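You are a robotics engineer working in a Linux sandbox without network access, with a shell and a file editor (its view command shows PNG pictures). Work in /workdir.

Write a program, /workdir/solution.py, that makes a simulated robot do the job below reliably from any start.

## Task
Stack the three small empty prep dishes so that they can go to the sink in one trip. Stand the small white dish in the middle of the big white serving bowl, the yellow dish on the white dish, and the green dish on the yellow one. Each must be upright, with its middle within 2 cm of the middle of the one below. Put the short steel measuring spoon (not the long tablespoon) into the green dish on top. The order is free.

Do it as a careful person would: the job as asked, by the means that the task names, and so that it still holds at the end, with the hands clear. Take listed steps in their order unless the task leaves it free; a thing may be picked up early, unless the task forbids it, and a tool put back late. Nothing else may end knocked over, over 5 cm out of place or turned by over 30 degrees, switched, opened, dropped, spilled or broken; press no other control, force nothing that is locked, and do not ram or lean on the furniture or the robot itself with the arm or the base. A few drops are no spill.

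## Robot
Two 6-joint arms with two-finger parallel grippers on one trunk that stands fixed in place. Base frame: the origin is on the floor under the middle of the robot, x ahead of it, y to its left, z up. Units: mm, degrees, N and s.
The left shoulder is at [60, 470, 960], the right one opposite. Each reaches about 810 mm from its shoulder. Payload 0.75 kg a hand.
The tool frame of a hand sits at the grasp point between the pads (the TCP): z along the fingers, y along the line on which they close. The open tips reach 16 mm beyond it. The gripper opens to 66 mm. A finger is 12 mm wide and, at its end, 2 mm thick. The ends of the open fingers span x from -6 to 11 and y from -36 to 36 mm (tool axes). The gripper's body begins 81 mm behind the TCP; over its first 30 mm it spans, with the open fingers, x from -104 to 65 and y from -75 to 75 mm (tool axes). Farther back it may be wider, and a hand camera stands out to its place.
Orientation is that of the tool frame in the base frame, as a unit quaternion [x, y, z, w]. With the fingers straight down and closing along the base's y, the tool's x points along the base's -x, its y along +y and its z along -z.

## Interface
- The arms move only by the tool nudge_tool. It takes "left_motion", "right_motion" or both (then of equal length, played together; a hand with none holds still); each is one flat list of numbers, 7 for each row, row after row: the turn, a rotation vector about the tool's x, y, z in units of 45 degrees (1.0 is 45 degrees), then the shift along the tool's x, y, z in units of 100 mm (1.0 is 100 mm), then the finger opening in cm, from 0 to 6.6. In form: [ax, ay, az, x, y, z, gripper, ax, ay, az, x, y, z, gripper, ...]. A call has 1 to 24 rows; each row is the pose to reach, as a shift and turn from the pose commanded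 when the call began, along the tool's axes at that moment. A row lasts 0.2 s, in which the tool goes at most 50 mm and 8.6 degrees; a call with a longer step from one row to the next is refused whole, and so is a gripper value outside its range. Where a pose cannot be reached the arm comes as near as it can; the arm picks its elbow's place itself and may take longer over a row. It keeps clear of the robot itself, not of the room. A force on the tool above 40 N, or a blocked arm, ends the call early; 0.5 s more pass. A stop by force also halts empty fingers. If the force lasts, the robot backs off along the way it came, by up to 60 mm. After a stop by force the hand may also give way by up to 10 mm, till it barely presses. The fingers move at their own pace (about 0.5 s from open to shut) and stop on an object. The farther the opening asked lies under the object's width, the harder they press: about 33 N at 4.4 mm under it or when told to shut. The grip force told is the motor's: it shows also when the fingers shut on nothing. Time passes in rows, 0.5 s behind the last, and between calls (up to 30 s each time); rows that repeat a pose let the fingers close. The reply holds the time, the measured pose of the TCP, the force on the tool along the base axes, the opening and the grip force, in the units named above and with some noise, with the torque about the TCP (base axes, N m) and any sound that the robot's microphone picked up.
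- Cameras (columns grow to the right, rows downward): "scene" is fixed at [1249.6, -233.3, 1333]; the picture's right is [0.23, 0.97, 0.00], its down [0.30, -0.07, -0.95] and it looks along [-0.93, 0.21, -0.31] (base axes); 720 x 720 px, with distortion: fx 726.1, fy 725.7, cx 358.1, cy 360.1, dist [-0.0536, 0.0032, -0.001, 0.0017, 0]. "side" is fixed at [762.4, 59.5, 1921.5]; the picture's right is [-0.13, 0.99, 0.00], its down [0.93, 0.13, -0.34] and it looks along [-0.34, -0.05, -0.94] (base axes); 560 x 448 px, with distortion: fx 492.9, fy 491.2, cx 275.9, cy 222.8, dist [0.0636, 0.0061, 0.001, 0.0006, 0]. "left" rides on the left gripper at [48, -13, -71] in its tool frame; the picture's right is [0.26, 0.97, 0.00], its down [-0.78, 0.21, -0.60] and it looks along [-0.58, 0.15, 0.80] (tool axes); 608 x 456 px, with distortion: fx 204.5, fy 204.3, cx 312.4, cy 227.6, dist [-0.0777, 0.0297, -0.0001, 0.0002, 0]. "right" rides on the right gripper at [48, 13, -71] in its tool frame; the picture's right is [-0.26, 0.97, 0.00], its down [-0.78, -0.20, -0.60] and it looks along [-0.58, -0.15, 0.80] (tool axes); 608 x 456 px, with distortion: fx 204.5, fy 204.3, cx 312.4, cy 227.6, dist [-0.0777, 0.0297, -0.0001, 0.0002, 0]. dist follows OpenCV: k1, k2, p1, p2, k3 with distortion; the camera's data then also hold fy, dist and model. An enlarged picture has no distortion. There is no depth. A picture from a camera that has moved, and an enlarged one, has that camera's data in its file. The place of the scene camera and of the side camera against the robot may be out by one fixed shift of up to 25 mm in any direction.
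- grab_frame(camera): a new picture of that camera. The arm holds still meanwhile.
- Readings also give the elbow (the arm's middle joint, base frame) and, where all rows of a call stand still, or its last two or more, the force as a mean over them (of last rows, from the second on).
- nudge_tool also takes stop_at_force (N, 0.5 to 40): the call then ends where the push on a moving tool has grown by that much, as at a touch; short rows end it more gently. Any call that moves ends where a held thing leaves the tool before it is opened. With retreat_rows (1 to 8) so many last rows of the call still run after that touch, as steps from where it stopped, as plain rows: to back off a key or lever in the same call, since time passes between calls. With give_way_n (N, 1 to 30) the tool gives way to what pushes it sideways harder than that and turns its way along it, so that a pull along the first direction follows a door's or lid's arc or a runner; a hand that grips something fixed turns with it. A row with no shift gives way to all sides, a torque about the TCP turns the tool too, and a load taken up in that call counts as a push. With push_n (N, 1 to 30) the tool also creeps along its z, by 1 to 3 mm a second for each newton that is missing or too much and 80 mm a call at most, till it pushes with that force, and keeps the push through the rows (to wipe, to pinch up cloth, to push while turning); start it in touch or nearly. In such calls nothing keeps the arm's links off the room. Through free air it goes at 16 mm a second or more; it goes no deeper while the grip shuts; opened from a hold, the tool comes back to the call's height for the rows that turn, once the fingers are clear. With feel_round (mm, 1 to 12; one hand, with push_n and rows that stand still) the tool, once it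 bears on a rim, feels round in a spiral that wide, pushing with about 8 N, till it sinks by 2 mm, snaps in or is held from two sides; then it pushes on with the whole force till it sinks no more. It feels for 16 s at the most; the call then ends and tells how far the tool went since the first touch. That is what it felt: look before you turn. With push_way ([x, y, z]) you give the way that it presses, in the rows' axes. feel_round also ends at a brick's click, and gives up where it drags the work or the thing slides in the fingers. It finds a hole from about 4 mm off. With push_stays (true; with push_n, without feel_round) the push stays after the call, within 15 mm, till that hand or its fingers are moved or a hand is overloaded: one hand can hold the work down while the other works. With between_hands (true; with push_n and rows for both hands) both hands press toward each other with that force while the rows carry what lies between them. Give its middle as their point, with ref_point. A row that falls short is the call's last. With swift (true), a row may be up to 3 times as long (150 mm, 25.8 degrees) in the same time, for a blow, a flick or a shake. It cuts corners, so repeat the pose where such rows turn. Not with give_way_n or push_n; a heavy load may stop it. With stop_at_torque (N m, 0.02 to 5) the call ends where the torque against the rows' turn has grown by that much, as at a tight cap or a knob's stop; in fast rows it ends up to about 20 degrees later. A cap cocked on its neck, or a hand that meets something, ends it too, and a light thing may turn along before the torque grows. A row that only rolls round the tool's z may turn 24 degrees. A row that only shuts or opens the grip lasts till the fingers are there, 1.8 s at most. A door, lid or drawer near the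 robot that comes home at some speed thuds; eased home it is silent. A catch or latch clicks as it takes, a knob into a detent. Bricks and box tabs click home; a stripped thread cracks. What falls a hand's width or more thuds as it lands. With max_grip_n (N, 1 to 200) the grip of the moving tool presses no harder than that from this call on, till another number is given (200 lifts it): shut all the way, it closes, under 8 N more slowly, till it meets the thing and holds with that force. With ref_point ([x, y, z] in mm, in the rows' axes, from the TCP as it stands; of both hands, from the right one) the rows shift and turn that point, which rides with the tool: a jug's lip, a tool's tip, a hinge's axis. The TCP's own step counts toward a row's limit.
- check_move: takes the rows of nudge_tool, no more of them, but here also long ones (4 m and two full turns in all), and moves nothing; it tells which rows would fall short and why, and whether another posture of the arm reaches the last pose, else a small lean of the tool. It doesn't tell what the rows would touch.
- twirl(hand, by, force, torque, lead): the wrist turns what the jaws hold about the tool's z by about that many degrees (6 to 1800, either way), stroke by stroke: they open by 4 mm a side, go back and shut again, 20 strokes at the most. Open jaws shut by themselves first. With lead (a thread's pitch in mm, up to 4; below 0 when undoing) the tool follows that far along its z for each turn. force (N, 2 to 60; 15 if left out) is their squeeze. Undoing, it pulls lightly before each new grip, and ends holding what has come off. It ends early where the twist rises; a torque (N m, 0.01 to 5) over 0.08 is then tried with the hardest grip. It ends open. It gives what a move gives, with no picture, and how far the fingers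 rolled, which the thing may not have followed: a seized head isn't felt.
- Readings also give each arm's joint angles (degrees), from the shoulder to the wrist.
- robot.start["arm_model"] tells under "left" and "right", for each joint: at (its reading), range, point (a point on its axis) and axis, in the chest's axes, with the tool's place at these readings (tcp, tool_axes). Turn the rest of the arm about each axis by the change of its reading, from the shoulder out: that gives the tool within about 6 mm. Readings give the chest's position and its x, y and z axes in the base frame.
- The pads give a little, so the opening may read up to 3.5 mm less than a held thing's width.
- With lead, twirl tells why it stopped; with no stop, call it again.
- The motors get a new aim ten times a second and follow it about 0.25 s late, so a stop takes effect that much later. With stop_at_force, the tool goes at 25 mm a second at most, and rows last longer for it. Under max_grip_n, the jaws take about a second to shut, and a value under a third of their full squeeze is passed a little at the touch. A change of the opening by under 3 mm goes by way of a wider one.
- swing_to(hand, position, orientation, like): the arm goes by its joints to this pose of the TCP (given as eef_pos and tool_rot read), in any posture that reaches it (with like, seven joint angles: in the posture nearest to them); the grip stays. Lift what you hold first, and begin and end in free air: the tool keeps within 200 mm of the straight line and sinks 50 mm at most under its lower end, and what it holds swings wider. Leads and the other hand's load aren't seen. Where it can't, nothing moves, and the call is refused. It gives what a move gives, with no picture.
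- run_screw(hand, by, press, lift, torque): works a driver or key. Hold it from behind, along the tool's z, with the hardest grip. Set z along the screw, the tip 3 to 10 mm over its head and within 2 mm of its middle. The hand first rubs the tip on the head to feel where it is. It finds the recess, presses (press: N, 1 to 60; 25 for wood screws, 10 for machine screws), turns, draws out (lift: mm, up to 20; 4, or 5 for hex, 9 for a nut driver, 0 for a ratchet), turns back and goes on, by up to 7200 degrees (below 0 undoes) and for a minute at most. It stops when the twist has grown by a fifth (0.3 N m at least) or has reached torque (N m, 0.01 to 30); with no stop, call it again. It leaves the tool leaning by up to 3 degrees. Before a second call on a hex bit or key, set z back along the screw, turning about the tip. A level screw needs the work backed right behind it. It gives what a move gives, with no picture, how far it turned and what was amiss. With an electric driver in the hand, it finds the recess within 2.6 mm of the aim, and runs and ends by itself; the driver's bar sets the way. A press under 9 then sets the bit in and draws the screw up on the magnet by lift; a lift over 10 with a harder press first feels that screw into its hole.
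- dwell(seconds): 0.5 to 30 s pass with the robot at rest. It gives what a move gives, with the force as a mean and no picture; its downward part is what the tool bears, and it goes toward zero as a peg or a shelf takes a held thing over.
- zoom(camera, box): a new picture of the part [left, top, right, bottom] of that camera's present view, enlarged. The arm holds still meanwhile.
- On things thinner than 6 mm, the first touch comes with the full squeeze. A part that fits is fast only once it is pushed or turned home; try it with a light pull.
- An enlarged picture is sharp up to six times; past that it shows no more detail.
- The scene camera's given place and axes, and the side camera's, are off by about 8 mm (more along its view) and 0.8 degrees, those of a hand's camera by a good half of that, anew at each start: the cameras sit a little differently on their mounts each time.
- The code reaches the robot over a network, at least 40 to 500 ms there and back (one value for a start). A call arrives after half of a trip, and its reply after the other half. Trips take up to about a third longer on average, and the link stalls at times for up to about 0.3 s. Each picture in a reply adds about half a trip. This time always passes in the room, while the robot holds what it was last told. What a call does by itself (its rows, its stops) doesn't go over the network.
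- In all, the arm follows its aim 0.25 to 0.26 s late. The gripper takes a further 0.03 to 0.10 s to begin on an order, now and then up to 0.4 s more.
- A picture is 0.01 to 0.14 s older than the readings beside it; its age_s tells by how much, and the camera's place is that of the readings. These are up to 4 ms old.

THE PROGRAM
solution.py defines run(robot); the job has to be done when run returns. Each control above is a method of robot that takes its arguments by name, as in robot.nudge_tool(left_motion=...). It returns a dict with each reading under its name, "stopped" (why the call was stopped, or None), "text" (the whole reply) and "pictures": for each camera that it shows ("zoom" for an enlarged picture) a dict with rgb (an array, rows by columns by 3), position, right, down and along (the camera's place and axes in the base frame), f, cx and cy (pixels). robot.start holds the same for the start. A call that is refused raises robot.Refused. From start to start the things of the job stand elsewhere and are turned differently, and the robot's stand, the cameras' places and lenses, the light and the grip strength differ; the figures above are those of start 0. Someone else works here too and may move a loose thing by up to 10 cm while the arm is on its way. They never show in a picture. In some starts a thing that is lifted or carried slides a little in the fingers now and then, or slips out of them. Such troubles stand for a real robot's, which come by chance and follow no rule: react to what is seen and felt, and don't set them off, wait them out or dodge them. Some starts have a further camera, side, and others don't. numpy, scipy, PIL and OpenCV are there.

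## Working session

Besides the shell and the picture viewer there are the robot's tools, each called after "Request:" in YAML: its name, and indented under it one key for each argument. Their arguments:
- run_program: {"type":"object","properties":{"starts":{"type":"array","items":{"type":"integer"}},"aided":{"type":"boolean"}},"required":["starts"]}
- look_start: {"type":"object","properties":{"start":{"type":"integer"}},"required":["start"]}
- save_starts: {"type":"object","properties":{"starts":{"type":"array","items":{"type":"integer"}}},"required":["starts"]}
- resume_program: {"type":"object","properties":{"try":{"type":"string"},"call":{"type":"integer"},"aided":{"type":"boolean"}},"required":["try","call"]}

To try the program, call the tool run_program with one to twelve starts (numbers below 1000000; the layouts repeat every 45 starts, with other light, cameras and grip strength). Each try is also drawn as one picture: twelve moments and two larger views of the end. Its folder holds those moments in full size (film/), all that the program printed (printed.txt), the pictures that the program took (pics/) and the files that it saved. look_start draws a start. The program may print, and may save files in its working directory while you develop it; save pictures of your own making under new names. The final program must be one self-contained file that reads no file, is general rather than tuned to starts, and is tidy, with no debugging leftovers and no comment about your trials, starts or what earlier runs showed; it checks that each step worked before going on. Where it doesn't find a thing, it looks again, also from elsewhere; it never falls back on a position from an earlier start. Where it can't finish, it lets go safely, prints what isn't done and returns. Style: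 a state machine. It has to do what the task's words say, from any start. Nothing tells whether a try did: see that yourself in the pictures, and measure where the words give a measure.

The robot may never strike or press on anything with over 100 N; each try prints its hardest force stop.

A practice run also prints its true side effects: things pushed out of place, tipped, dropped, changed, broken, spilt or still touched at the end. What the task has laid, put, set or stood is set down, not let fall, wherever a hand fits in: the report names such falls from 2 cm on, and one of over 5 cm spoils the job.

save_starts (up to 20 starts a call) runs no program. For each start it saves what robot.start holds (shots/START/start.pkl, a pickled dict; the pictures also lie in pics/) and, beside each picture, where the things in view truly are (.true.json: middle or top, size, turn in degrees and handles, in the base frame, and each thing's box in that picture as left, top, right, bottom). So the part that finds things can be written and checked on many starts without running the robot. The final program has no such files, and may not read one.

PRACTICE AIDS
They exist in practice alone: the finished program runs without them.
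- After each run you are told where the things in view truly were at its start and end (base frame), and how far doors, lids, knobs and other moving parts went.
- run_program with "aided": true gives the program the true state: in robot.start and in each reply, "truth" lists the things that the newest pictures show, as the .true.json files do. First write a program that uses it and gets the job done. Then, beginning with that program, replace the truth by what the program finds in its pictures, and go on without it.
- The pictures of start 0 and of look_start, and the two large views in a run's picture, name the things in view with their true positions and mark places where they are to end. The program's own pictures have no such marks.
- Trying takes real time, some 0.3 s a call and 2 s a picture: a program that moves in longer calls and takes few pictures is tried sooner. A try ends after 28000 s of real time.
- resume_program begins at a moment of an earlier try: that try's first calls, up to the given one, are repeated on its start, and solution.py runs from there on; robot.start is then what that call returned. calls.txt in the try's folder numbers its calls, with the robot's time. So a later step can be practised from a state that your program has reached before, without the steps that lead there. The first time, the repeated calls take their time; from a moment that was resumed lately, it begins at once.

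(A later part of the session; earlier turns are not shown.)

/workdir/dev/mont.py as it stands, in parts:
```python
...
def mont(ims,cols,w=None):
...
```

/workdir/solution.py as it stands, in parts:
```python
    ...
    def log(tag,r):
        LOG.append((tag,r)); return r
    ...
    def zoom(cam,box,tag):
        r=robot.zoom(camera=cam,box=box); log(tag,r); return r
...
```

```bash
cd /workdir; cat > dev/kin.py <<'E'
import numpy as np, pickle
from scipy.spatial.transform import Rotation as Rot
UPPER=np.hypot(300,60); KINK=np.arctan2(60,300); FORE=300.; HAND=199.7
SIDE={'left':1,'right':-1}
DOWN=np.diag([-1.,1,-1])
def rot(axis,deg):
    a=np.asarray(axis,float); return Rot.from_rotvec(a/np.linalg.norm(a)*deg,degrees=True).as_matrix()
def rv(R): return Rot.from_matrix(R).as_rotvec(degrees=True)
def shoulder(h): return np.array([60.,470*SIDE[h],960])
def Rz(a): c,s=np.cos(a),np.sin(a); return np.array([[c,-s,0],[s,c,0],[0,0,1]])
def Ry(a): c,s=np.cos(a),np.sin(a); return np.array([[c,0,s],[0,1,0],[-s,0,c]])
def fk(h,q):
    "q: base yaw, shoulder, elbow, forearm roll, wrist pitch, tool roll (rad, right-handed)"
    A=Rz(q[0]); B=A@Ry(q[1]); C=B@Ry(q[2]); D=C@Rz(q[3]); E=D@Ry(q[4]); F=E@Rz(q[5])
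    s=shoulder(h); e=s+B@[60,0,300]; w=e+C@[0,0,FORE]; p=w+F[:,2]*HAND
    ax=np.array([A[:,2],B[:,1],C[:,1],D[:,2],E[:,1],F[:,2]]); pt=np.array([s,s,e,w,w,w])
    J=np.vstack([np.cross(ax,p-pt).T,ax.T])
    return p,F,J
def ik(h,p,R):
    w=p-R[:,2]*HAND-shoulder(h); d=np.linalg.norm(w); q0=np.arctan2(w[1],w[0])
    d=min(d,UPPER+FORE-1e-6)
    bend=np.arccos((d*d-UPPER**2-FORE**2)/(2*UPPER*FORE))
    q1=np.arctan2(np.hypot(w[0],w[1]),w[2])-np.arctan2(FORE*np.sin(bend),UPPER+FORE*np.cos(bend))-KINK
    q2=bend+KINK
    M=(Rz(q0)@Ry(q1+q2)).T@R
    return np.array([q0,q1,q2,np.arctan2(M[1,2],M[0,2]),np.arccos(M[2,2]),np.arctan2(M[2,1],-M[2,0])])
def pose(r,h): return np.array(r[h+'_eef_pos'],float), Rot.from_quat(r[h+'_tool_rot']).as_matrix()
E
python3 - <<'E'
import sys;sys.path.insert(0,'/workdir/dev')
from kin import *
L=pickle.load(open('/workdir/runs/004_start0/log.pkl','rb'))
for t,r in L:
    if 'left_eef_pos' in r:
        for h in SIDE:
            if t[0]==h[0] or t=='start': print(t,h,np.degrees(ik(h,*pose(r,h))).round(1),r[h+'_joint angles'])
E
cat > dev/exp1.py <<'E'
class Arm:
    def __init__(s,robot,h):
        s.robot=robot;s.h=h;s.r=robot.start;s.cp,s.cR=pose(s.r,h);s.g=6.6
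    def go(s,p,R,g=None,tag='',hold=0,**kw):
        if g is not None:s.g=g
        p=np.array(p,float)
        d=s.cR.T@(p-s.cp); w=rv(s.cR.T@R)
        n=int(max(np.linalg.norm(d)/35,np.linalg.norm(w)/7))+1
        if n>20:
            s.go((p+s.cp)/2,s.cR@Rot.from_rotvec(w/2,degrees=True).as_matrix(),tag='half'); return s.go(p,R,g,tag,hold,**kw)
        rows=[]
        for i in list(range(1,n+1))+[n]*hold: rows+=list(w*i/n/45)+list(d*i/n/100)+[s.g]
        s.r=s.robot.nudge_tool(**{s.h+'_motion':[float(x) for x in rows]},**kw); s.cp,s.cR=p,R
        LOG.append(dict(tag=tag,h=s.h,cp=p,cR=R,r=s.r)); return s.r
LOG=[]
def run(robot):
    A={h:Arm(robot,h) for h in SIDE}
    def pic(cam,tag,box=None):
        r=robot.zoom(camera=cam,box=box) if box else robot.grab_frame(camera=cam)
        LOG.append(dict(tag=tag,pic=r['pictures'],cam=cam))
    sc=robot.start['pictures']['scene']
    def zoomat(p,size,tag):
        v=p-sc['position']; z=v@sc['along']; u=sc['cx']+sc['f']*v@sc['right']/z; w=sc['cy']+sc['f']*v@sc['down']/z; s=sc['f']*size/z/2
        pic('scene',tag,[int(u-s),int(w-s),int(u+s),int(w+s)])
    a=A['right']; A['left'].go([260,400,1160],DOWN)
    p=np.array([450.,-250,1130])
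    v=sc['position']-(p+[0,0,60]); v/=np.linalg.norm(v)
    down=np.array([0,0,-1.])+v*v[2]; down/=np.linalg.norm(down)
    R=np.column_stack([-v,np.cross(down,-v),down])
    a.go(p,R,6.6,'front');zoomat(p-R[:,2]*70,260,'front')
    a.go(p,R,0.5,'front',hold=3);zoomat(p-R[:,2]*40,180,'frontshut');pic('right','shut')
    R2=R@rot([0,0,1],-90)
    a.go(p,R2,6.6,'side');zoomat(p-R[:,2]*70,260,'side')
    rng=np.random.default_rng(0)
    for h,c,R in (('right',[450,-250,1060],DOWN),('right',[470,-60,1080],rot([0,0,1],45)@rot([0,1,0],-30)@DOWN)):
        c=np.array(c,float); a.go(c,R,3.0,'base')
        for ax in range(3):
            for k in list(range(0,25,4))+list(range(20,-25,-4))+list(range(-20,1,4)):
                a.go(c+np.eye(3)[ax]*k,R,tag=f'sweep{ax}',hold=2)
        for i in range(25):
            a.go(c+rng.normal(size=3)*15,Rot.from_rotvec(rng.normal(size=3)*3,degrees=True).as_matrix()@R,tag='rand',hold=2)
            if c[1]>-100 and i%2==0: pic('right','bowl')
    pickle.dump(LOG,open('log.pkl','wb'))
E
cat dev/kin.py dev/exp1.py > solution.py
```

```text
start left [-60.1  20.6  41.4  -0.  118.7 -60.1] [60.0, 20.7, 0.0, 41.2, 0.0, 118.8, 60.0]
start right [6.020e+01 2.240e+01 3.840e+01 1.000e-01 1.198e+02 6.020e+01] [60.2, 22.6, 0.0, 38.1, 0.0, 120.0, 60.1]
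l1 left [-36.7  -0.6  84.2  -0.2  97.4 -36.8] [36.7, -0.5, 0.0, 84.0, 0.3, 97.5, 36.7]
l2 left [-36.5  -1.5  84.5  -0.3  97.2 -36.7] [36.6, -1.3, 0.0, 84.3, 0.3, 97.3, 36.6]
l3 left [-35.5  -1.1  98.3  -0.3  80.8 -35.5] [35.5, -1.0, 0.0, 98.1, 0.3, 80.9, 35.4]
l4 left [-35.4   0.9  98.9   0.   79.9 -35.4] [35.4, 1.0, 0.0, 98.8, -0.1, 80.0, 35.3]
r1 right [16.  15.2 71.4  0.7 93.6 16.1] [16.0, 15.2, 0.0, 71.4, 0.7, 93.6, 16.0]
r2 right [16.4 16.2 82.6  0.3 80.2 16.2] [16.4, 16.3, 0.0, 82.5, 0.3, 80.3, 16.2]
r3 right [16.9 16.5 72.1 -0.2 92.4 86.9] [16.9, 16.6, 0.0, 71.9, -0.2, 92.5, 86.8]
```

Request:
run_program:
  starts: [0]

```text
start 0: the program ran to its end; ended at 254 s after 223 calls; force stops 0; side effects: none; picture: runs/005_start0/film.png
truly, at the start (base frame, mm): dish of diced onion middle [354.0, 303.0, 933.0], turned 103.0 degrees; serving bowl top [460.0, -18.0, 918.0], turned -90.0 degrees; dish of chopped cilantro middle [704.0, 138.0, 933.0], turned -153.0 degrees; dish of lime juice middle [592.0, -230.0, 933.0], turned -88.0 degrees; steel measuring spoon middle [504.0, -345.0, 919.0], turned 178.0 degrees; serving bowl middle [460.0, -18.0, 960.0], turned -90.0 degrees
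truly, at the end (base frame, mm): dish of diced onion middle [354.0, 303.0, 933.0], turned 103.0 degrees; serving bowl top [460.0, -18.0, 918.0], turned -90.0 degrees; dish of chopped cilantro middle [704.0, 138.0, 933.0], turned -153.0 degrees; dish of lime juice middle [592.0, -230.0, 933.0], turned -88.0 degrees; steel measuring spoon middle [504.0, -345.0, 919.0], turned 178.0 degrees; serving bowl middle [460.0, -18.0, 960.0], turned -90.0 degrees; third worktop cupboard drawer middle [535.0, 110.0, 761.0], slid to 0.0 (shut 0.0, open 340.0); black phone middle [728.0, -254.0, 914.0], turned -85.0 degrees; scored avocado cube middle [842.0, -59.0, 953.0], turned 103.0 degrees; scored avocado cube middle [847.0, -80.0, 956.0], turned 103.0 degrees; scored avocado cube middle [844.0, -36.0, 951.0], turned 103.0 degrees; scored avocado cube middle [855.0, -10.0, 950.0], turned 103.0 degrees; potato masher middle [610.0, 402.0, 940.0], turned -90.0 degrees; scored avocado cube middle [861.0, -98.0, 960.0], turned 103.0 degrees; scored avocado cube middle [865.0, -56.0, 950.0], turned 103.0 degrees; big avocado half middle [864.0, -53.0, 955.0], turned 103.0 degrees
truly, parts that move: fourth worktop cupboard drawer slides from 0 (shut) to 340 (open) mm: 0 at the start, 0 to 0 on the way, 0 at the end; third worktop cupboard drawer slides from 0 (shut) to 340 (open) mm: 0 at the start, 0 to 0 on the way, 0 at the end
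```

```bash
cd /workdir; python3 - <<'E'
import sys;sys.path.insert(0,'/workdir/dev')
from kin import *; from mont import *
L=pickle.load(open('/workdir/runs/005_start0/log.pkl','rb'))
ims=[]
for i,e in enumerate(L):
    if 'pic' in e and e['tag'] in('front','frontshut','side'):
        P=e['pic']['zoom']; im=P['rgb'][...,::-1].astype(float); im=(np.clip(im/255*2.2,0,1)**0.7*255).astype(np.uint8).copy()
        p,R=pose(L[i-1]['r'],'right')
        def pr(x):
            v=p+R@x-P['position']; z=v@P['along']; return (int(P['cx']+P['f']*v@P['right']/z),int(P['cy']+P['f']*v@P['down']/z))
        k=0 if e['tag']=='side' else 1
        for a in range(-120,121,20):
            for z in range(-180,41,20):
                x=np.zeros(3);x[k]=a;x[2]=z
                cv2.circle(im,pr(x),3 if (a,z)==(0,0) else 1,(0,0,255),-1)
        ims.append(im)
cv2.imwrite('/tmp/m1.png',mont(ims,3))
np.set_printoptions(suppress=True,precision=2,linewidth=200)
rows=[]
for e in L:
    if 'r' in e and e['h']=='right' and e['tag'][:4] in('swee','rand'):
        r=e['r'];p,R=pose(r,'right');q=ik('right',p,R);qc=ik('right',e['cp'],e['cR']);J=fk('right',q)[2]
        W=np.r_[np.array(r['right_contact_force']),np.array(r['right_moment'])*1000]
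        rows.append(np.r_[np.degrees(qc-q),J.T@W/1000,p-e['cp'],np.degrees(q)])
rows=np.array(rows)
print(rows[50:75:1,:15])
for a,b in((0,100),(100,200)):
  X=rows[a:b]
  for j in range(6):
    c=np.polyfit(X[:,j],X[:,6+j],1); print(j,'k Nm/deg,off',c,'res',np.std(X[:,6+j]-np.polyval(c,X[:,j])).round(3),'dq range',np.percentile(X[:,j],[0,10,90,100]),'tau',np.percentile(X[:,6+j],[0,10,90,100]))
E
```

```text
[[ 0.4   0.52 -0.32 -0.4   0.02  0.7  -0.06  1.43  4.84 -0.04  3.09 -0.05 -0.7  -2.4   2.4 ]
 [ 0.37  0.44 -0.19 -0.4  -0.02  0.55 -0.02  1.45  5.16 -0.04  3.29 -0.07 -0.5  -2.    2.4 ]
 [ 0.32  0.35 -0.07 -0.4  -0.06  0.49  0.1   1.88  4.99 -0.01  2.92 -0.02 -0.4  -1.5   2.4 ]
 [ 0.35  0.44 -0.2  -0.41 -0.02  0.64 -0.45  1.6   5.2  -0.22  3.29 -0.04 -0.6  -1.9   2.4 ]
 [ 0.39  0.52 -0.32 -0.51  0.08  0.64 -0.16  1.98  5.22 -0.14  3.14 -0.04 -0.8  -1.9   2.4 ]
 [ 0.32  0.49 -0.08 -0.41 -0.19  0.59 -0.04  2.09  5.41 -0.07  3.28 -0.03 -1.1  -1.9   3.4 ]
 [ 0.33  0.41  0.04 -0.41 -0.23  0.59 -0.18  1.95  5.56 -0.1   3.55 -0.02 -0.8  -1.8   3.4 ]
 [ 0.34  0.31  0.54 -0.51 -0.57  0.58 -0.22 -0.81  0.5  -0.11  1.1  -0.05 -0.7  -1.4   5.2 ]
 [ 0.31  0.04  0.87 -0.46 -0.79  0.57 -0.11 -1.87 -2.21 -0.07 -0.57 -0.02 -0.1  -1.    4.8 ]
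 [ 0.3  -0.07  0.53 -0.42 -0.49  0.58 -0.23 -1.77 -2.44 -0.12 -0.82  0.    0.3  -0.9   2.2 ]
 [ 0.38 -0.24  0.71 -0.58 -0.8   0.63 -0.1  -1.84 -2.84 -0.03 -1.11 -0.01  0.1  -1.    1.8 ]
 [ 0.35 -0.31  0.83 -0.53 -0.75  0.63 -0.1  -1.65 -2.69 -0.06 -1.06 -0.02  0.7  -0.7   1.9 ]
 [ 0.37 -0.46  0.8  -0.58 -0.68  0.65 -0.09 -1.44 -2.97 -0.05 -1.41 -0.05  1.1  -0.4   0.6 ]
 [ 0.32 -0.48  0.56 -0.48 -0.47  0.5   0.14 -1.44 -3.36  0.09 -1.77 -0.05  1.1  -0.3  -0.8 ]
 [ 0.35 -0.53  0.57 -0.54 -0.53  0.53 -0.48 -1.54 -3.32 -0.22 -1.63 -0.02  1.1  -0.4  -1.2 ]
 [ 0.32 -0.68  0.58 -0.49 -0.54  0.51 -0.55 -1.14 -3.48 -0.27 -1.98 -0.03  1.2  -0.2  -2.3 ]
 [ 0.34 -0.71  0.64 -0.49 -0.58  0.54 -0.19 -1.48 -3.5  -0.04 -1.82  0.01  1.4  -0.3  -2.2 ]
 [ 0.31 -0.76  0.59 -0.55 -0.58  0.52 -0.41 -1.25 -3.61 -0.17 -1.97  0.    1.1   0.   -2.8 ]
 [ 0.33 -0.77  0.55 -0.54 -0.53  0.54 -0.5  -1.5  -3.65 -0.21 -1.87 -0.01  1.2  -0.1  -3.1 ]
 [ 0.34 -0.73 -0.16 -0.56 -0.12  0.55  0.03  2.2   3.15 -0.02  1.04 -0.    0.4  -0.6  -6.5 ]
 [ 0.32 -0.66 -0.16 -0.56 -0.18  0.52  0.5   2.94  3.6   0.22  1.05  0.04  0.1  -0.6  -6.  ]
 [ 0.3  -0.59 -0.29 -0.55  0.13  0.61 -0.    2.39  3.58 -0.    1.35 -0.    0.6  -0.2  -6.1 ]
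 [ 0.28 -0.54 -0.46 -0.5   0.1   0.59 -0.19  2.13  3.3  -0.06  1.25 -0.    0.   -0.5  -6.6 ]
 [ 0.29 -0.44 -0.32 -0.49  0.11  0.59  0.46  2.    3.77  0.15  1.74 -0.04  0.4  -0.4  -5.1 ]
 [ 0.3  -0.26 -0.34 -0.54  0.11  0.59 -0.13  2.07  3.79 -0.07  1.75  0.01  0.1  -0.5  -3.8 ]]
0 k Nm/deg,off [-1.52  0.44] res 0.255 dq range [-0.08  0.12  0.43  0.55] tau [-0.56 -0.38  0.41  0.9 ]
1 k Nm/deg,off [0.79 0.91] res 1.313 dq range [-2.06 -1.87  0.54  0.98] tau [-2.02 -1.5   2.24  3.25]
2 k Nm/deg,off [-7.92  1.68] res 2.889 dq range [-0.9  -0.39  0.8   1.06] tau [-6.   -5.54  5.54  5.89]
3 k Nm/deg,off [-0.32 -0.17] res 0.136 dq range [-0.78 -0.58 -0.4  -0.17] tau [-0.37 -0.2   0.18  0.31]
4 k Nm/deg,off [6.4  1.63] res 2.351 dq range [-0.81 -0.62  0.11  0.52] tau [-4.59 -3.95  3.54  4.7 ]
5 k Nm/deg,off [-0.12  0.05] res 0.03 dq range [-0.27  0.19  0.65  0.74] tau [-0.08 -0.05  0.05  0.08]
0 k Nm/deg,off [-2.08  0.45] res 0.357 dq range [-0.12  0.07  0.41  0.48] tau [-0.92 -0.58  0.5   1.34]
1 k Nm/deg,off [1.28 1.4 ] res 1.856 dq range [-2.18 -1.83  0.77  1.08] tau [-3.79 -2.12  3.45  4.27]
2 k Nm/deg,off [-6.16  0.01] res 4.513 dq range [-1.15 -0.7   0.54  2.45] tau [-6.87 -6.25  6.5   7.05]
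3 k Nm/deg,off [0.28 0.1 ] res 0.108 dq range [-0.75 -0.61 -0.22  0.23] tau [-0.27 -0.14  0.12  0.31]
4 k Nm/deg,off [5.91 1.23] res 3.591 dq range [-1.5  -0.59  0.25  0.53] tau [-5.37 -4.96  4.82  5.93]
5 k Nm/deg,off [-0.03  0.  ] res 0.028 dq range [-0.2   0.09  0.54  0.64] tau [-0.09 -0.04  0.03  0.07]
```

View /tmp/m1.png

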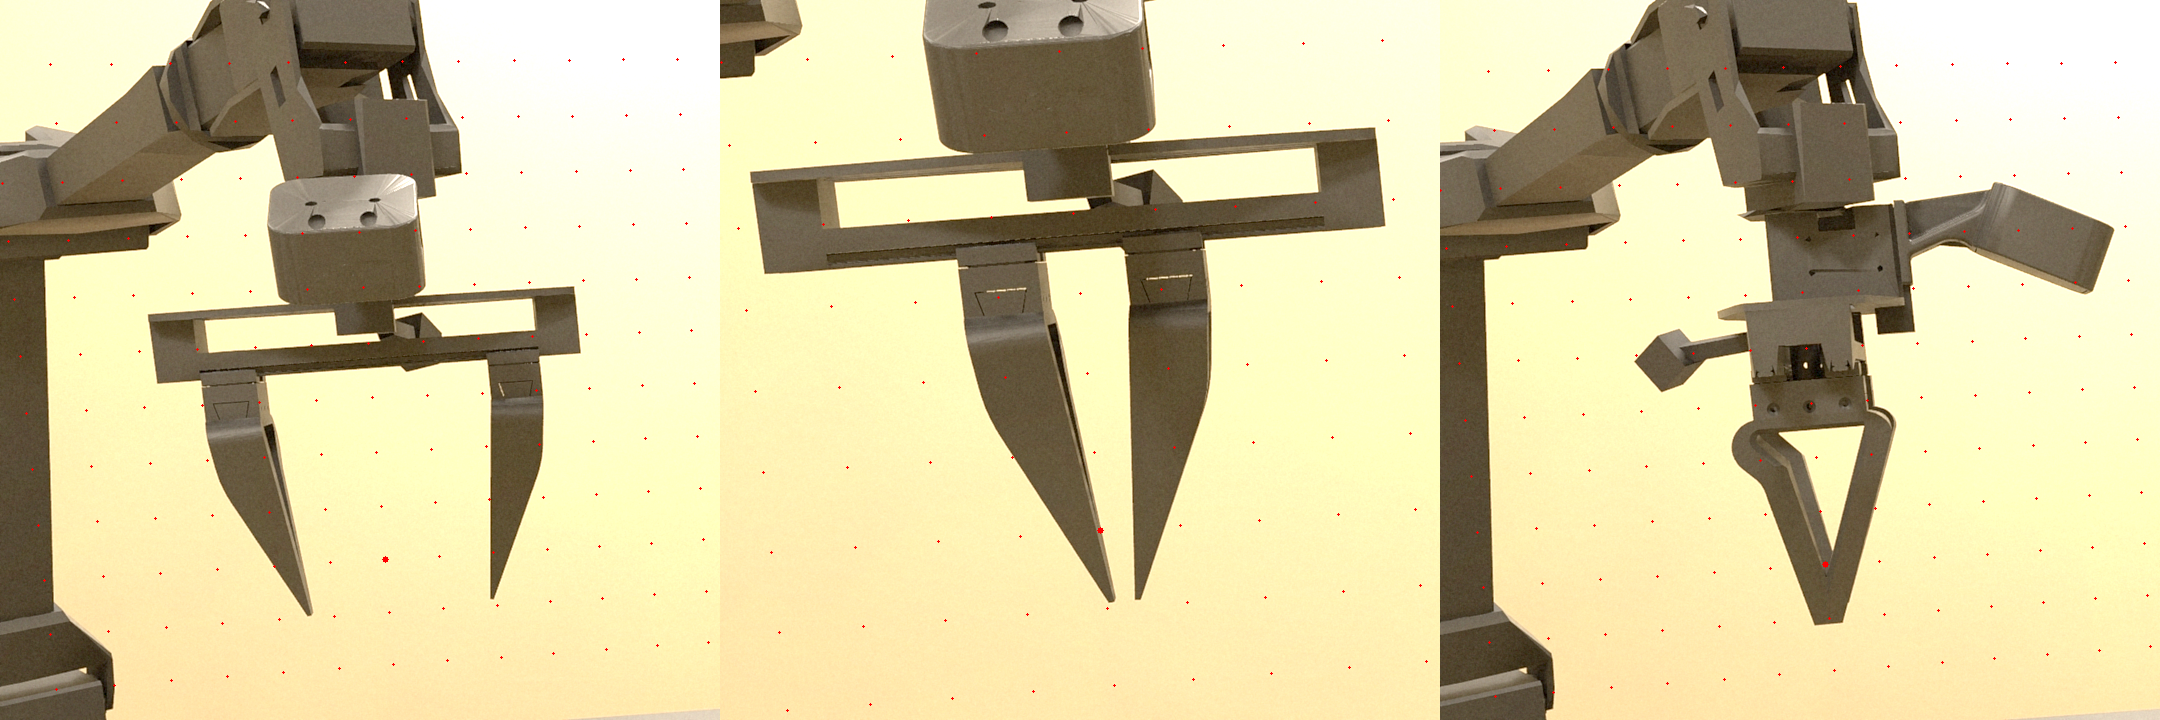

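```bash
cd /workdir; python3 - <<'E'
import sys;sys.path.insert(0,'/workdir/dev')
from kin import *; from mont import *
L=pickle.load(open('/workdir/runs/005_start0/log.pkl','rb'))
np.set_printoptions(suppress=True,precision=1,linewidth=200)
rows=[]
for e in L:
    if 'r' in e and e['h']=='right' and e['tag'][:4] in('swee','rand'):
        r=e['r'];p,R=pose(r,'right');q=ik('right',p,R);qc=ik('right',e['cp'],e['cR']);J=fk('right',q)[2]
        W=np.r_[np.array(r['right_contact_force']),np.array(r['right_moment'])*1000]
        rows.append(np.r_[e['cp'],p,np.degrees(qc),np.degrees(q),W[:3],W[3:]/1000,J.T@W/1000])
X=np.array(rows)
# plot
im=np.full((1200,2000,3),255,np.uint8)
def plot(k,ys,scale,name):
    y0=k*100+50
    cv2.line(im,(0,y0),(2000,y0),(200,200,200),1);cv2.putText(im,name,(2,y0-35),0,0.45,(0,0,0),1)
    for y,c in zip(ys,[(255,0,0),(0,0,255),(0,160,0)]):
        cv2.polylines(im,[np.c_[np.arange(len(y))*10,y0-y*scale].astype(np.int32)],False,c,1,cv2.LINE_AA)
for k in range(3):
    m=np.r_[np.full(100,X[:100,k].mean()),np.full(100,X[100:,k].mean())]
    plot(k,[X[:,k]-m,X[:,3+k]-m],1.8,'xyz'[k]+' cmd(blue), meas(red)')
for j in range(6):
    m=np.r_[np.full(100,X[:100,6+j].mean()),np.full(100,X[100:,6+j].mean())]
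    plot(3+j,[(X[:,6+j]-m)/4,(X[:,6+j]-X[:,12+j]),X[:,24+j]/5],25,f'q{j} cmd/4 blue, cmd-meas red, tau green')
for k in range(3): plot(9+k,[X[:,18+k],X[:,21+k]*10],2,'F'+'xyz'[k])
cv2.imwrite('/tmp/m1.png',im)
E
```

```text
(no output)
```

View /tmp/m1.png

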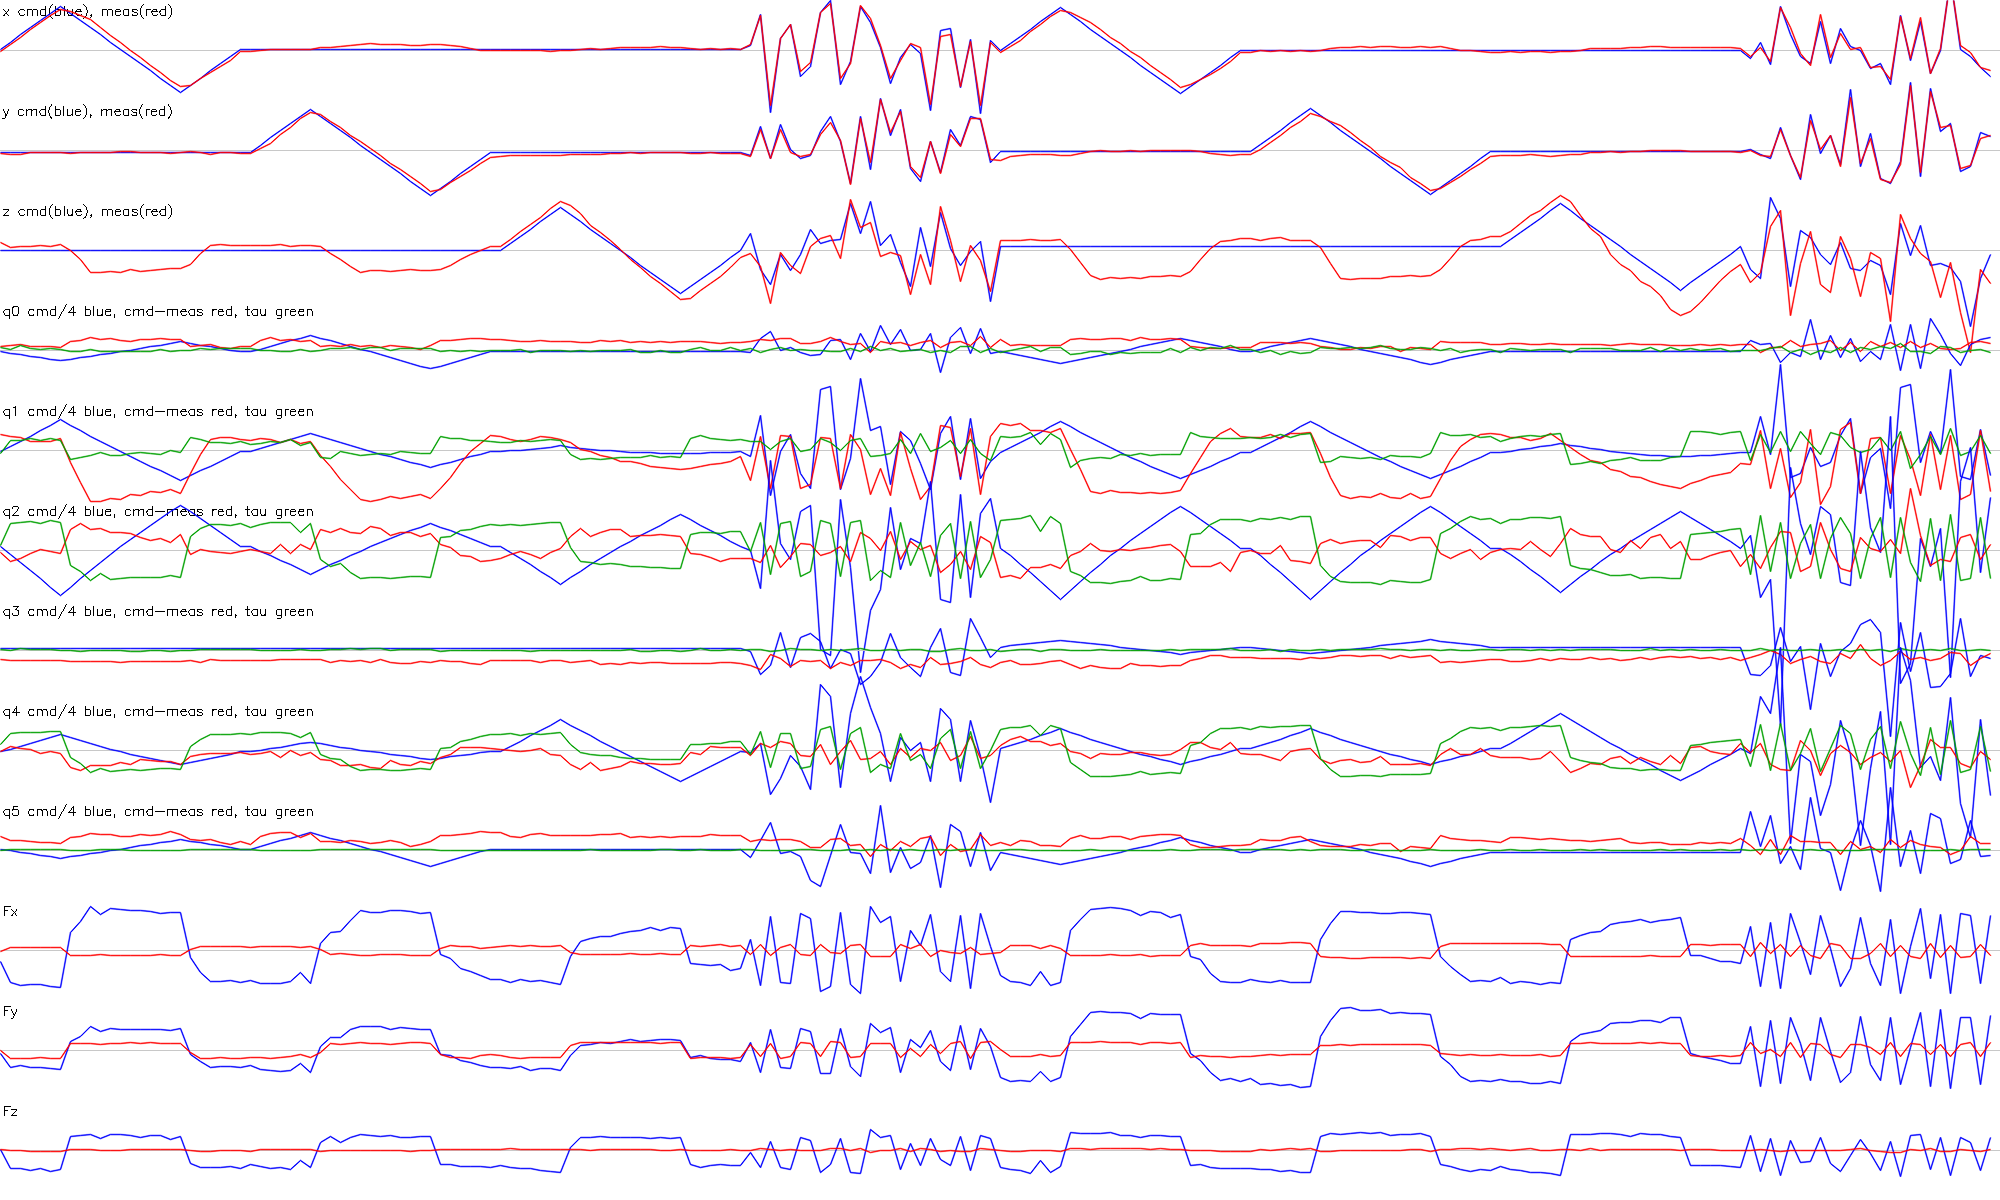

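```bash
cd /workdir; python3 - <<'E'
import sys;sys.path.insert(0,'/workdir/dev')
from kin import *; from mont import *
L=pickle.load(open('/workdir/runs/005_start0/log.pkl','rb'))
P=[e['pic']['right']['rgb'][...,::-1] for e in L if e['tag'] in('bowl','shut') and 'pic' in e]
P=[P[0],P[1],P[5]]+[cv2.imread(f'shots/{s}/pics/000_left.png') for s in (3,12,24)]
def feat(im):
    f=cv2.GaussianBlur(im.astype(np.float32),(0,0),0.8)+4
    w=np.log(f[...,0]/f[...,2])
    return cv2.cvtColor(np.clip((w+1.3)*180,0,255).astype(np.uint8),cv2.COLOR_GRAY2BGR)
cv2.imwrite('/tmp/m1.jpg',mont(P[:3]+[feat(p) for p in P[:3]]+P[3:]+[feat(p) for p in P[3:]],3,1700))
E
```

```text
(no output)
```

View /tmp/m1.jpg

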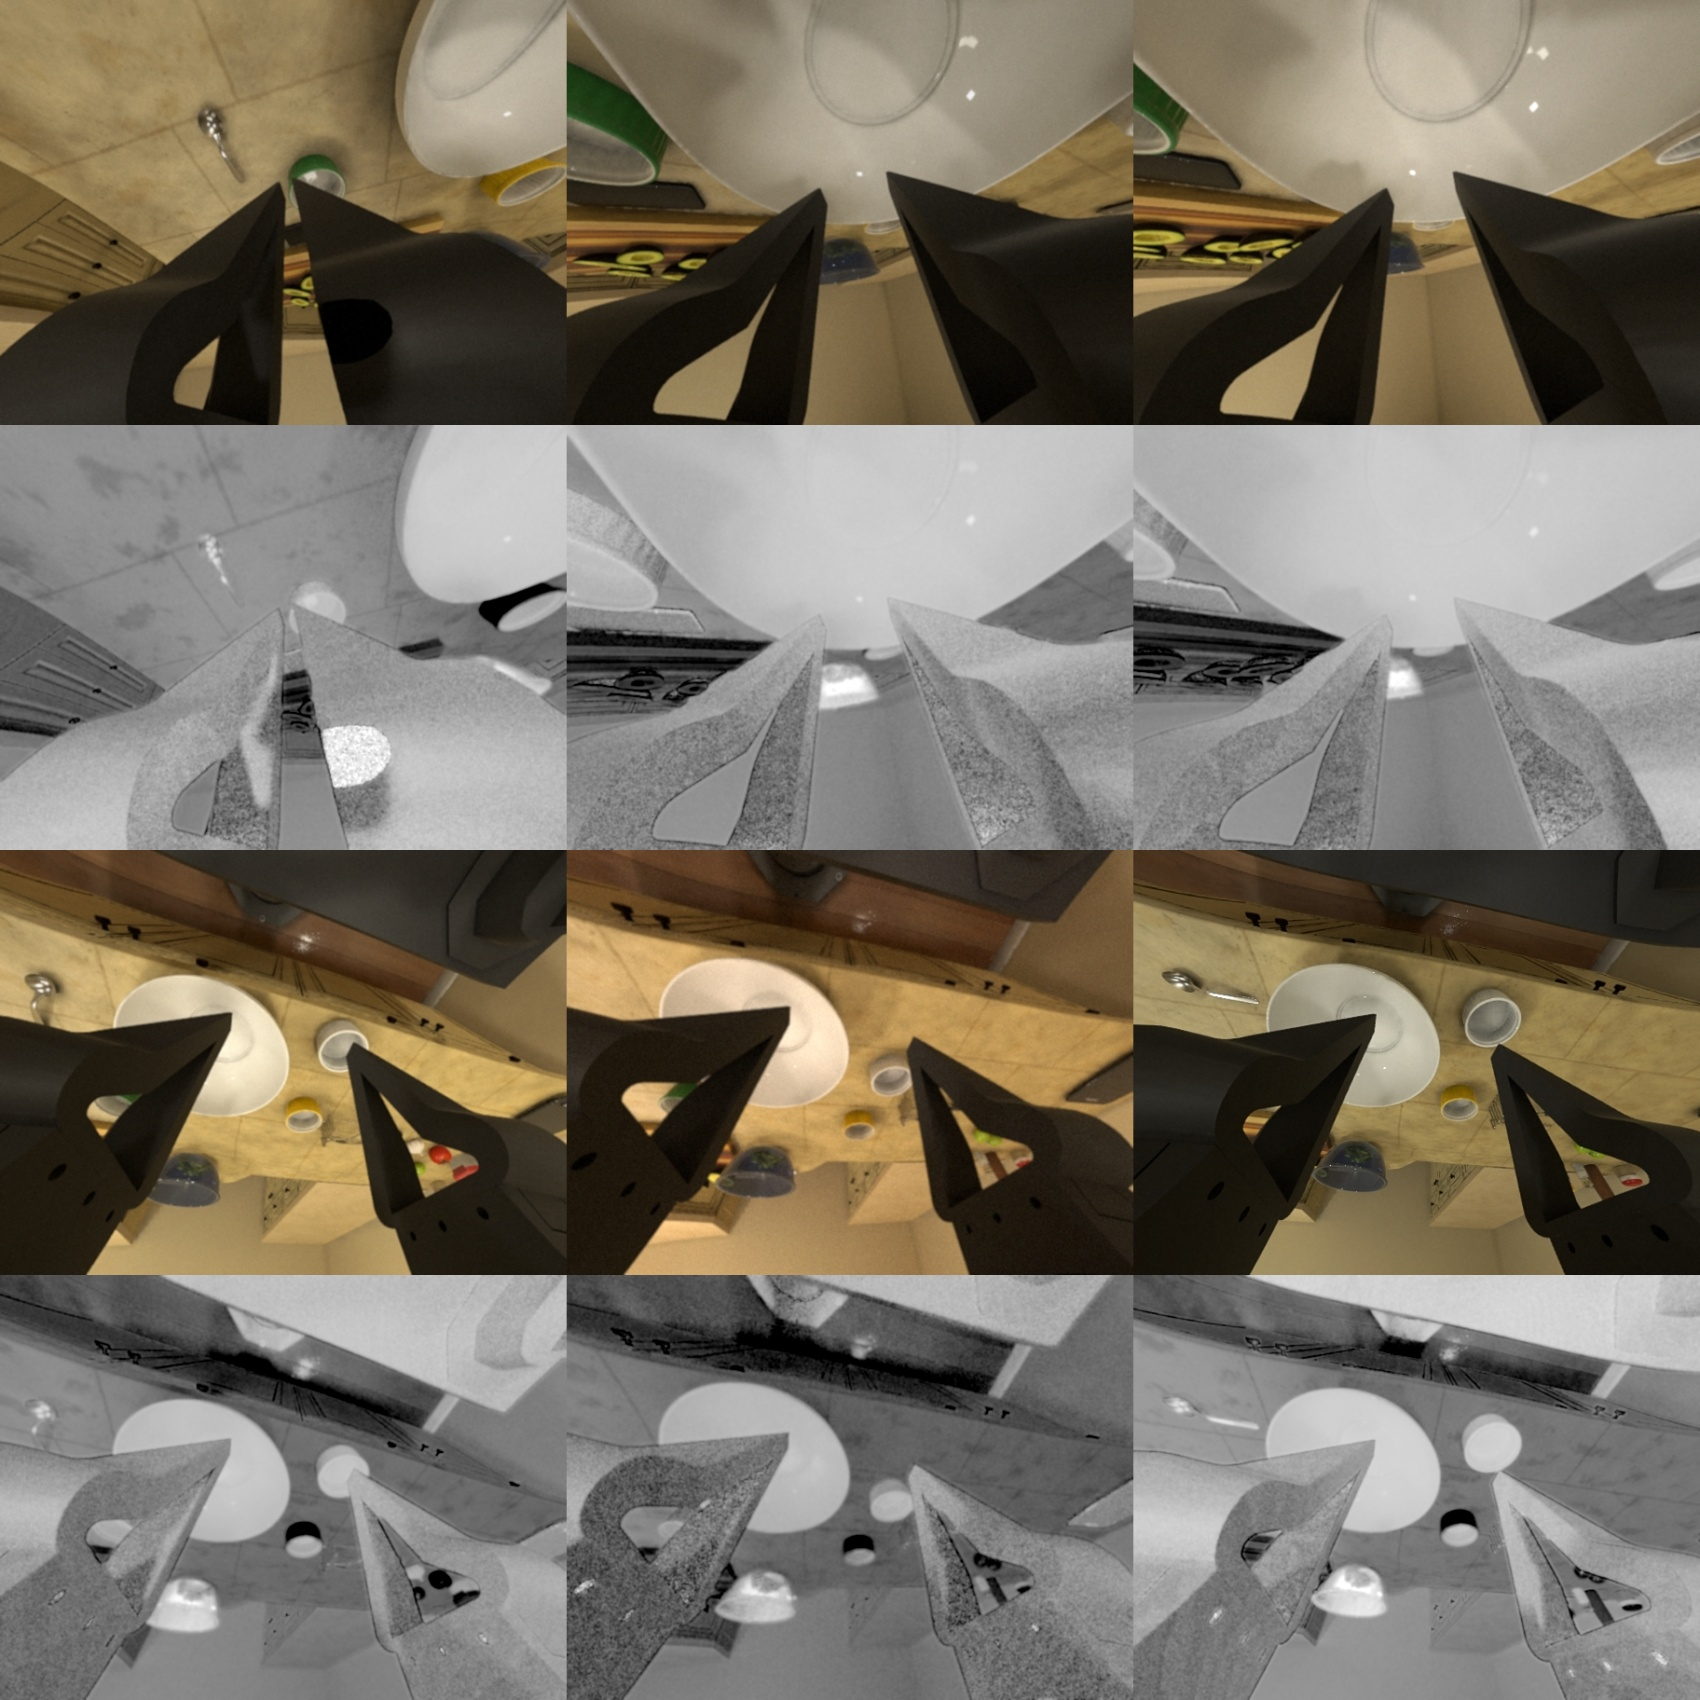

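```bash
cd /workdir; cat > dev/arm0.py <<'E'
LOG=[]
class Arm:
    def __init__(s,robot,h):
        s.robot=robot;s.h=h;s.r=robot.start;s.cp,s.cR=pose(s.r,h);s.cR=DOWN.copy();s.g=6.6
        s.x=np.radians(np.c_[np.zeros(6),[0.12,1.2,0.55,0.12,0.3,0.08]])
        s.P=np.array([np.diag([np.radians(.5)**2,(w*0.3)**2]) for w in s.x[:,1]])
    @property
    def pose(s): return pose(s.r,s.h)
    @property
    def q(s): return ik(s.h,*s.pose)
    def play(s,qs,g=None,hold=1,tag='',comp=1.,**kw):
        if g is not None:s.g=g
        q0=s.q; e=ik(s.h,s.cp,s.cR)-q0; last=q0.copy(); sg=np.zeros(6); run=np.zeros(6); P=[]
        for q in qs:
            d=q-last; m=np.abs(d)>np.radians(0.03)
            n=np.where(m,np.sign(d),sg); run=np.where(n==sg,run,0)+np.where(m,np.abs(d),0); sg=n
            last=np.where(m,q,last)
            e=np.where(m,s.x[:,0]+sg*s.x[:,1]*comp,e)
            P.append(fk(s.h,q+e)[:2])
        W=[];p0,R0=s.cp,s.cR
        for p,R in P:
            w=rv(R0.T@R); n=int(max(np.linalg.norm(p-p0)/45,np.linalg.norm(w)/8))+1
            W+=[(p0+(p-p0)*i/n,R0@Rot.from_rotvec(w*i/n,degrees=True).as_matrix()) for i in range(1,n+1)]; p0,R0=p,R
        W+=[W[-1]]*hold
        for k in range(0,len(W),20):
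            rows=[]
            for p,R in W[k:k+20]: rows+=list(rv(s.cR.T@R)/45)+list(s.cR.T@(p-s.cp)/100)+[s.g]
            s.r=s.robot.nudge_tool(**{s.h+'_motion':[float(x) for x in rows]},**kw); s.cp,s.cR=p,R
            if s.r['stopped']:
                print('STOP',tag,s.r['stopped']); s.cp,s.cR=s.pose; s.P[:,0,0]+=np.radians(1)**2; break
        q1=s.q; e=ik(s.h,s.cp,s.cR)-q1; size=np.abs(q1-q0)[:5].max()
        for j in range(6):
            s.P[j]+=np.diag([(0.015*size)**2+np.radians(.03)**2,(s.x[j,1]*(0.2*size+0.02))**2])
            if sg[j] and not s.r['stopped'] and (run[j]>np.radians(0.5) or sg[j]*(q1[j]-q0[j])>np.radians(0.15) or sg[j]*(e[j]-s.x[j,0])>s.x[j,1]):
                H=np.array([1,sg[j]]); K=s.P[j]@H/(H@s.P[j]@H+np.radians(0.12)**2)
                s.x[j]+=K*(e[j]-H@s.x[j]); s.P[j]-=np.outer(K,H@s.P[j])
        s.x[:,1]=np.abs(s.x[:,1])
        LOG.append(dict(tag=tag,h=s.h,cp=s.cp,cR=s.cR,r=s.r,want=qs[-1],x=s.x.copy(),e=e,sg=sg))
        return s.r
    def line(s,p,R,step=25,**kw):
        p=np.array(p,float);p0,R0=s.pose; w=rv(R0.T@R); n=int(max(np.linalg.norm(p-p0)/step,np.linalg.norm(w)/(step/5)))+1
        return s.play([ik(s.h,p0+(p-p0)*i/n,R0@Rot.from_rotvec(w*i/n,degrees=True).as_matrix()) for i in range(1,n+1)],**kw)
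    def swing(s,p,R,**kw):
        q0=s.q;q1=ik(s.h,np.array(p,float),R); n=int(np.degrees(np.abs(q1-q0)*[1.5,1.5,1,1,1,.7]).max()/4)+1
        return s.play([q0+(q1-q0)*i/n for i in range(1,n+1)],**kw)
    def settle(s,p,R,n=3,**kw):
        for i in range(n):
            s.line(p,R,**kw)
            if np.linalg.norm(s.pose[0]-p)<1.2: break
    def grip(s,g,n=4,**kw):
        s.g=g; s.r=s.robot.nudge_tool(**{s.h+'_motion':[0,0,0,0,0,0,g]*n},**kw); LOG.append(dict(tag='grip',h=s.h,r=s.r)); return s.r
E
cat > dev/exp2.py <<'E'
def run(robot):
    A={h:Arm(robot,h) for h in SIDE}
    np.set_printoptions(suppress=True,precision=1,linewidth=200)
    a=A['right']; A['left'].swing([260,400,1160],DOWN)
    rng=np.random.default_rng(0)
    R=rot([0,0,1],30)@rot([0,1,0],-40)@DOWN; u=np.array([np.cos(.52)*.92,np.sin(.52)*.92,0.39]); u/=np.linalg.norm(u)
    at=lambda d: shoulder('right')+u*d+R[:,2]*HAND
    for d in (540,560,570,580,570,585,590,580,595,600,590,603,595,560):
        a.line(at(d),R,tag='reach'); print(d,a.pose[0]-at(d),a.r['right_contact_force'],np.degrees(a.x[:,1]))
    for d0 in (480,560,585):
        c=at(d0); a.settle(c,R); E=[]
        for i in range(16):
            t=c+rng.normal(size=3)*(5 if i<8 else 2); a.line(t,R,tag='small'); E.append(np.r_[a.pose[0]-t,rv(a.pose[1]@R.T)])
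        print(d0,np.array(E).T,np.degrees(a.x.T)*10)
    pickle.dump(LOG,open('log.pkl','wb'))
E
cat dev/kin.py dev/arm0.py dev/exp2.py > solution.py
```

```text
(no output)
```

Request:
run_program:
  starts: [0]
  aided: true

```text
start 0: the program ran to its end; ended at 74 s after 69 calls; force stops 0; side effects: none; picture: runs/006_start0/film.png
truly, at the start (base frame, mm): dish of diced onion middle [354.0, 303.0, 933.0], turned 103.0 degrees; serving bowl top [460.0, -18.0, 918.0], turned -90.0 degrees; dish of chopped cilantro middle [704.0, 138.0, 933.0], turned -153.0 degrees; dish of lime juice middle [592.0, -230.0, 933.0], turned -88.0 degrees; steel measuring spoon middle [504.0, -345.0, 919.0], turned 178.0 degrees; serving bowl middle [460.0, -18.0, 960.0], turned -90.0 degrees
truly, at the end (base frame, mm): dish of diced onion middle [354.0, 303.0, 933.0], turned 103.0 degrees; serving bowl top [460.0, -18.0, 918.0], turned -90.0 degrees; dish of chopped cilantro middle [704.0, 138.0, 933.0], turned -153.0 degrees; dish of lime juice middle [592.0, -230.0, 933.0], turned -88.0 degrees; steel measuring spoon middle [504.0, -345.0, 919.0], turned 178.0 degrees; black phone middle [728.0, -254.0, 914.0], turned -85.0 degrees; scored avocado cube middle [847.0, -80.0, 956.0], turned 103.0 degrees; serving bowl middle [460.0, -18.0, 960.0], turned -90.0 degrees; scored avocado cube middle [842.0, -59.0, 953.0], turned 103.0 degrees; scored avocado cube middle [861.0, -98.0, 960.0], turned 103.0 degrees; scored avocado cube middle [844.0, -36.0, 951.0], turned 103.0 degrees; scored avocado cube middle [870.0, -78.0, 952.0], turned 103.0 degrees; big avocado half middle [864.0, -53.0, 955.0], turned 103.0 degrees; scored avocado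 cube middle [865.0, -56.0, 950.0], turned 103.0 degrees; scored avocado cube middle [889.0, -94.0, 960.0], turned 103.0 degrees; scored avocado cube middle [855.0, -10.0, 950.0], turned 103.0 degrees
truly, parts that move: fourth worktop cupboard drawer slides from 0 (shut) to 340 (open) mm: 0 at the start, 0 to 0 on the way, 0 at the end
-12.8, -7.3] [0.1 1.1 0.6 0.1 0.3 0.1]
580 [-0.2  0.7  0.2] [-24.5, -13.0, -8.7] [0.1 1.1 0.5 0.1 0.2 0.1]
570 [-0.4  0.1 -7.1] [27.3, 16.3, 5.6] [0.1 1.2 0.3 0.1 0.2 0.1]
585 [ 1.7 -0.6  1. ] [-24.5, -14.4, -8.2] [0.1 1.1 0.2 0.1 0.2 0.1]
590 [-0.2  0.3 -0.4] [-26.4, -14.5, -9.1] [0.1 1.1 0.2 0.1 0.2 0.1]
580 [ 1.3  1.  -1.8] [28.9, 15.6, 7.8] [0.1 1.3 0.4 0.1 0.2 0.1]
595 [0.3 0.  0.6] [-27.2, -14.9, -9.0] [0.1 1.3 0.4 0.1 0.2 0.1]
600 [-0.2  1.9 -0.1] [-24.6, -15.3, -8.5] [0.1 1.2 0.3 0.1 0.2 0.1]
590 [-1.3 -1.  -1.9] [24.4, 13.4, 4.5] [0.1 1.  0.1 0.1 0.2 0.1]
603 [0.5 0.1 2.9] [-22.0, -13.5, -5.9] [0.1 1.  0.1 0.1 0.1 0.1]
595 [ 0.8  1.  -3.4] [30.9, 18.5, 7.5] [0.1 1.3 0.3 0.  0.2 0.1]
560 [-3.5 -2.3 -0.3] [24.0, 14.2, 4.5] [0.1 1.2 0.2 0.1 0.2 0.1]
480 [[-0.5 -2.7 -0.7 -0.4 -0.4 -1.   0.5  0.8  0.2  0.6 -0.1  0.8  1.   0.   0.1  1.8]
 [ 0.1 -0.4 -0.6  0.3 -0.9 -0.4  0.7  0.3 -0.3  0.1 -0.5  0.6 -0.7 -1.7 -0.2 -0.5]
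 [-2.  -0.4 -1.7  0.6  0.8  1.2 -0.1 -0.5  0.9 -0.2  0.6  0.6  0.2 -0.2  0.5  1.1]
 [ 0.  -0.3  0.1 -0.1  0.  -0.  -0.1  0.   0.  -0.1 -0.1  0.4 -0.3  0.   0.2 -0.2]
 [ 0.1  0.2 -0.3 -0.1  0.1  0.2  0.1  0.1  0.1 -0.1 -0.1  0.  -0.1  0.  -0.2 -0.2]
 [-0.   0.  -0.   0.1 -0.   0.1 -0.   0.1 -0.   0.1  0.1  0.1  0.1  0.1  0.   0.1]] [[ 2.6 -6.3  0.5 -8.3 -8.6  8.3]
 [ 1.1 12.7  4.   0.2  1.4  0.4]]
560 [[ 0.2 -0.1  0.5  1.2  1.   0.3  1.4 -0.7  0.8  0.  -0.6 -1.7  0.7  0.5  0.3 -1.6]
 [ 1.1 -1.   0.7  1.6  0.2  0.5  0.8  1.1 -0.3  0.9  1.2  0.8 -0.3 -0.6 -0.4 -1.6]
 [-0.2  1.5 -5.   1.8 -3.  -0.4  1.2  0.1  1.1 -1.7  2.2  0.7 -0.3  0.4 -1.3 -2.2]
 [ 0.4  0.1 -0.1  0.2 -0.4 -0.   0.2 -0.   0.1 -0.2 -0.   0.1 -0.1  0.  -0.2 -0.2]
 [ 0.   0.3  0.1 -0.2  0.2  0.3 -0.4 -0.1 -0.2  0.4 -0.1 -0.1  0.1  0.2  0.   0.5]
 [ 0.1  0.2  0.1  0.  -0.   0.   0.  -0.1 -0.  -0.  -0.   0.  -0.   0.   0.   0.1]] [[  0.9 -12.6   6.2  -3.3 -11.8   1.2]
 [  1.1  11.9   2.7   0.1   1.6   0.5]]
585 [[ 0.4  0.3  0.   0.  -0.  -1.1  0.1  0.2 -0.7 -0.1 -0.4  0.4  0.1  0.4  1.3 -0.2]
 [-0.6 -0.7 -1.8 -0.   0.2 -0.5  0.4  0.4 -0.1 -0.4  0.7  0.2  0.4  0.3  0.3  0.6]
 [-2.7 -0.4  1.3 -0.5  0.7 -0.4 -0.3  1.2  0.6  0.5  0.5  1.2  1.2 -0.7  0.6 -1.9]
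 [-0.2  0.4  0.   0.2 -0.1  0.2  0.3 -0.1 -0.1 -0.1 -0.2  0.2 -0.1 -0.   0.   0. ]
 [ 0.1  0.  -0.1 -0.2 -0.2 -0.   0.   0.1  0.3  0.3 -0.3 -0.2 -0.2 -0.3  0.2  0.2]
 [-0.1 -0.2 -0.2  0.   0.   0.   0.1  0.1 -0.1 -0.1 -0.   0.   0.   0.1  0.   0. ]] [[  1.4 -12.1   5.7  -4.1 -11.    2.5]
 [  1.   15.3   5.    0.1   2.7   0.4]]
```

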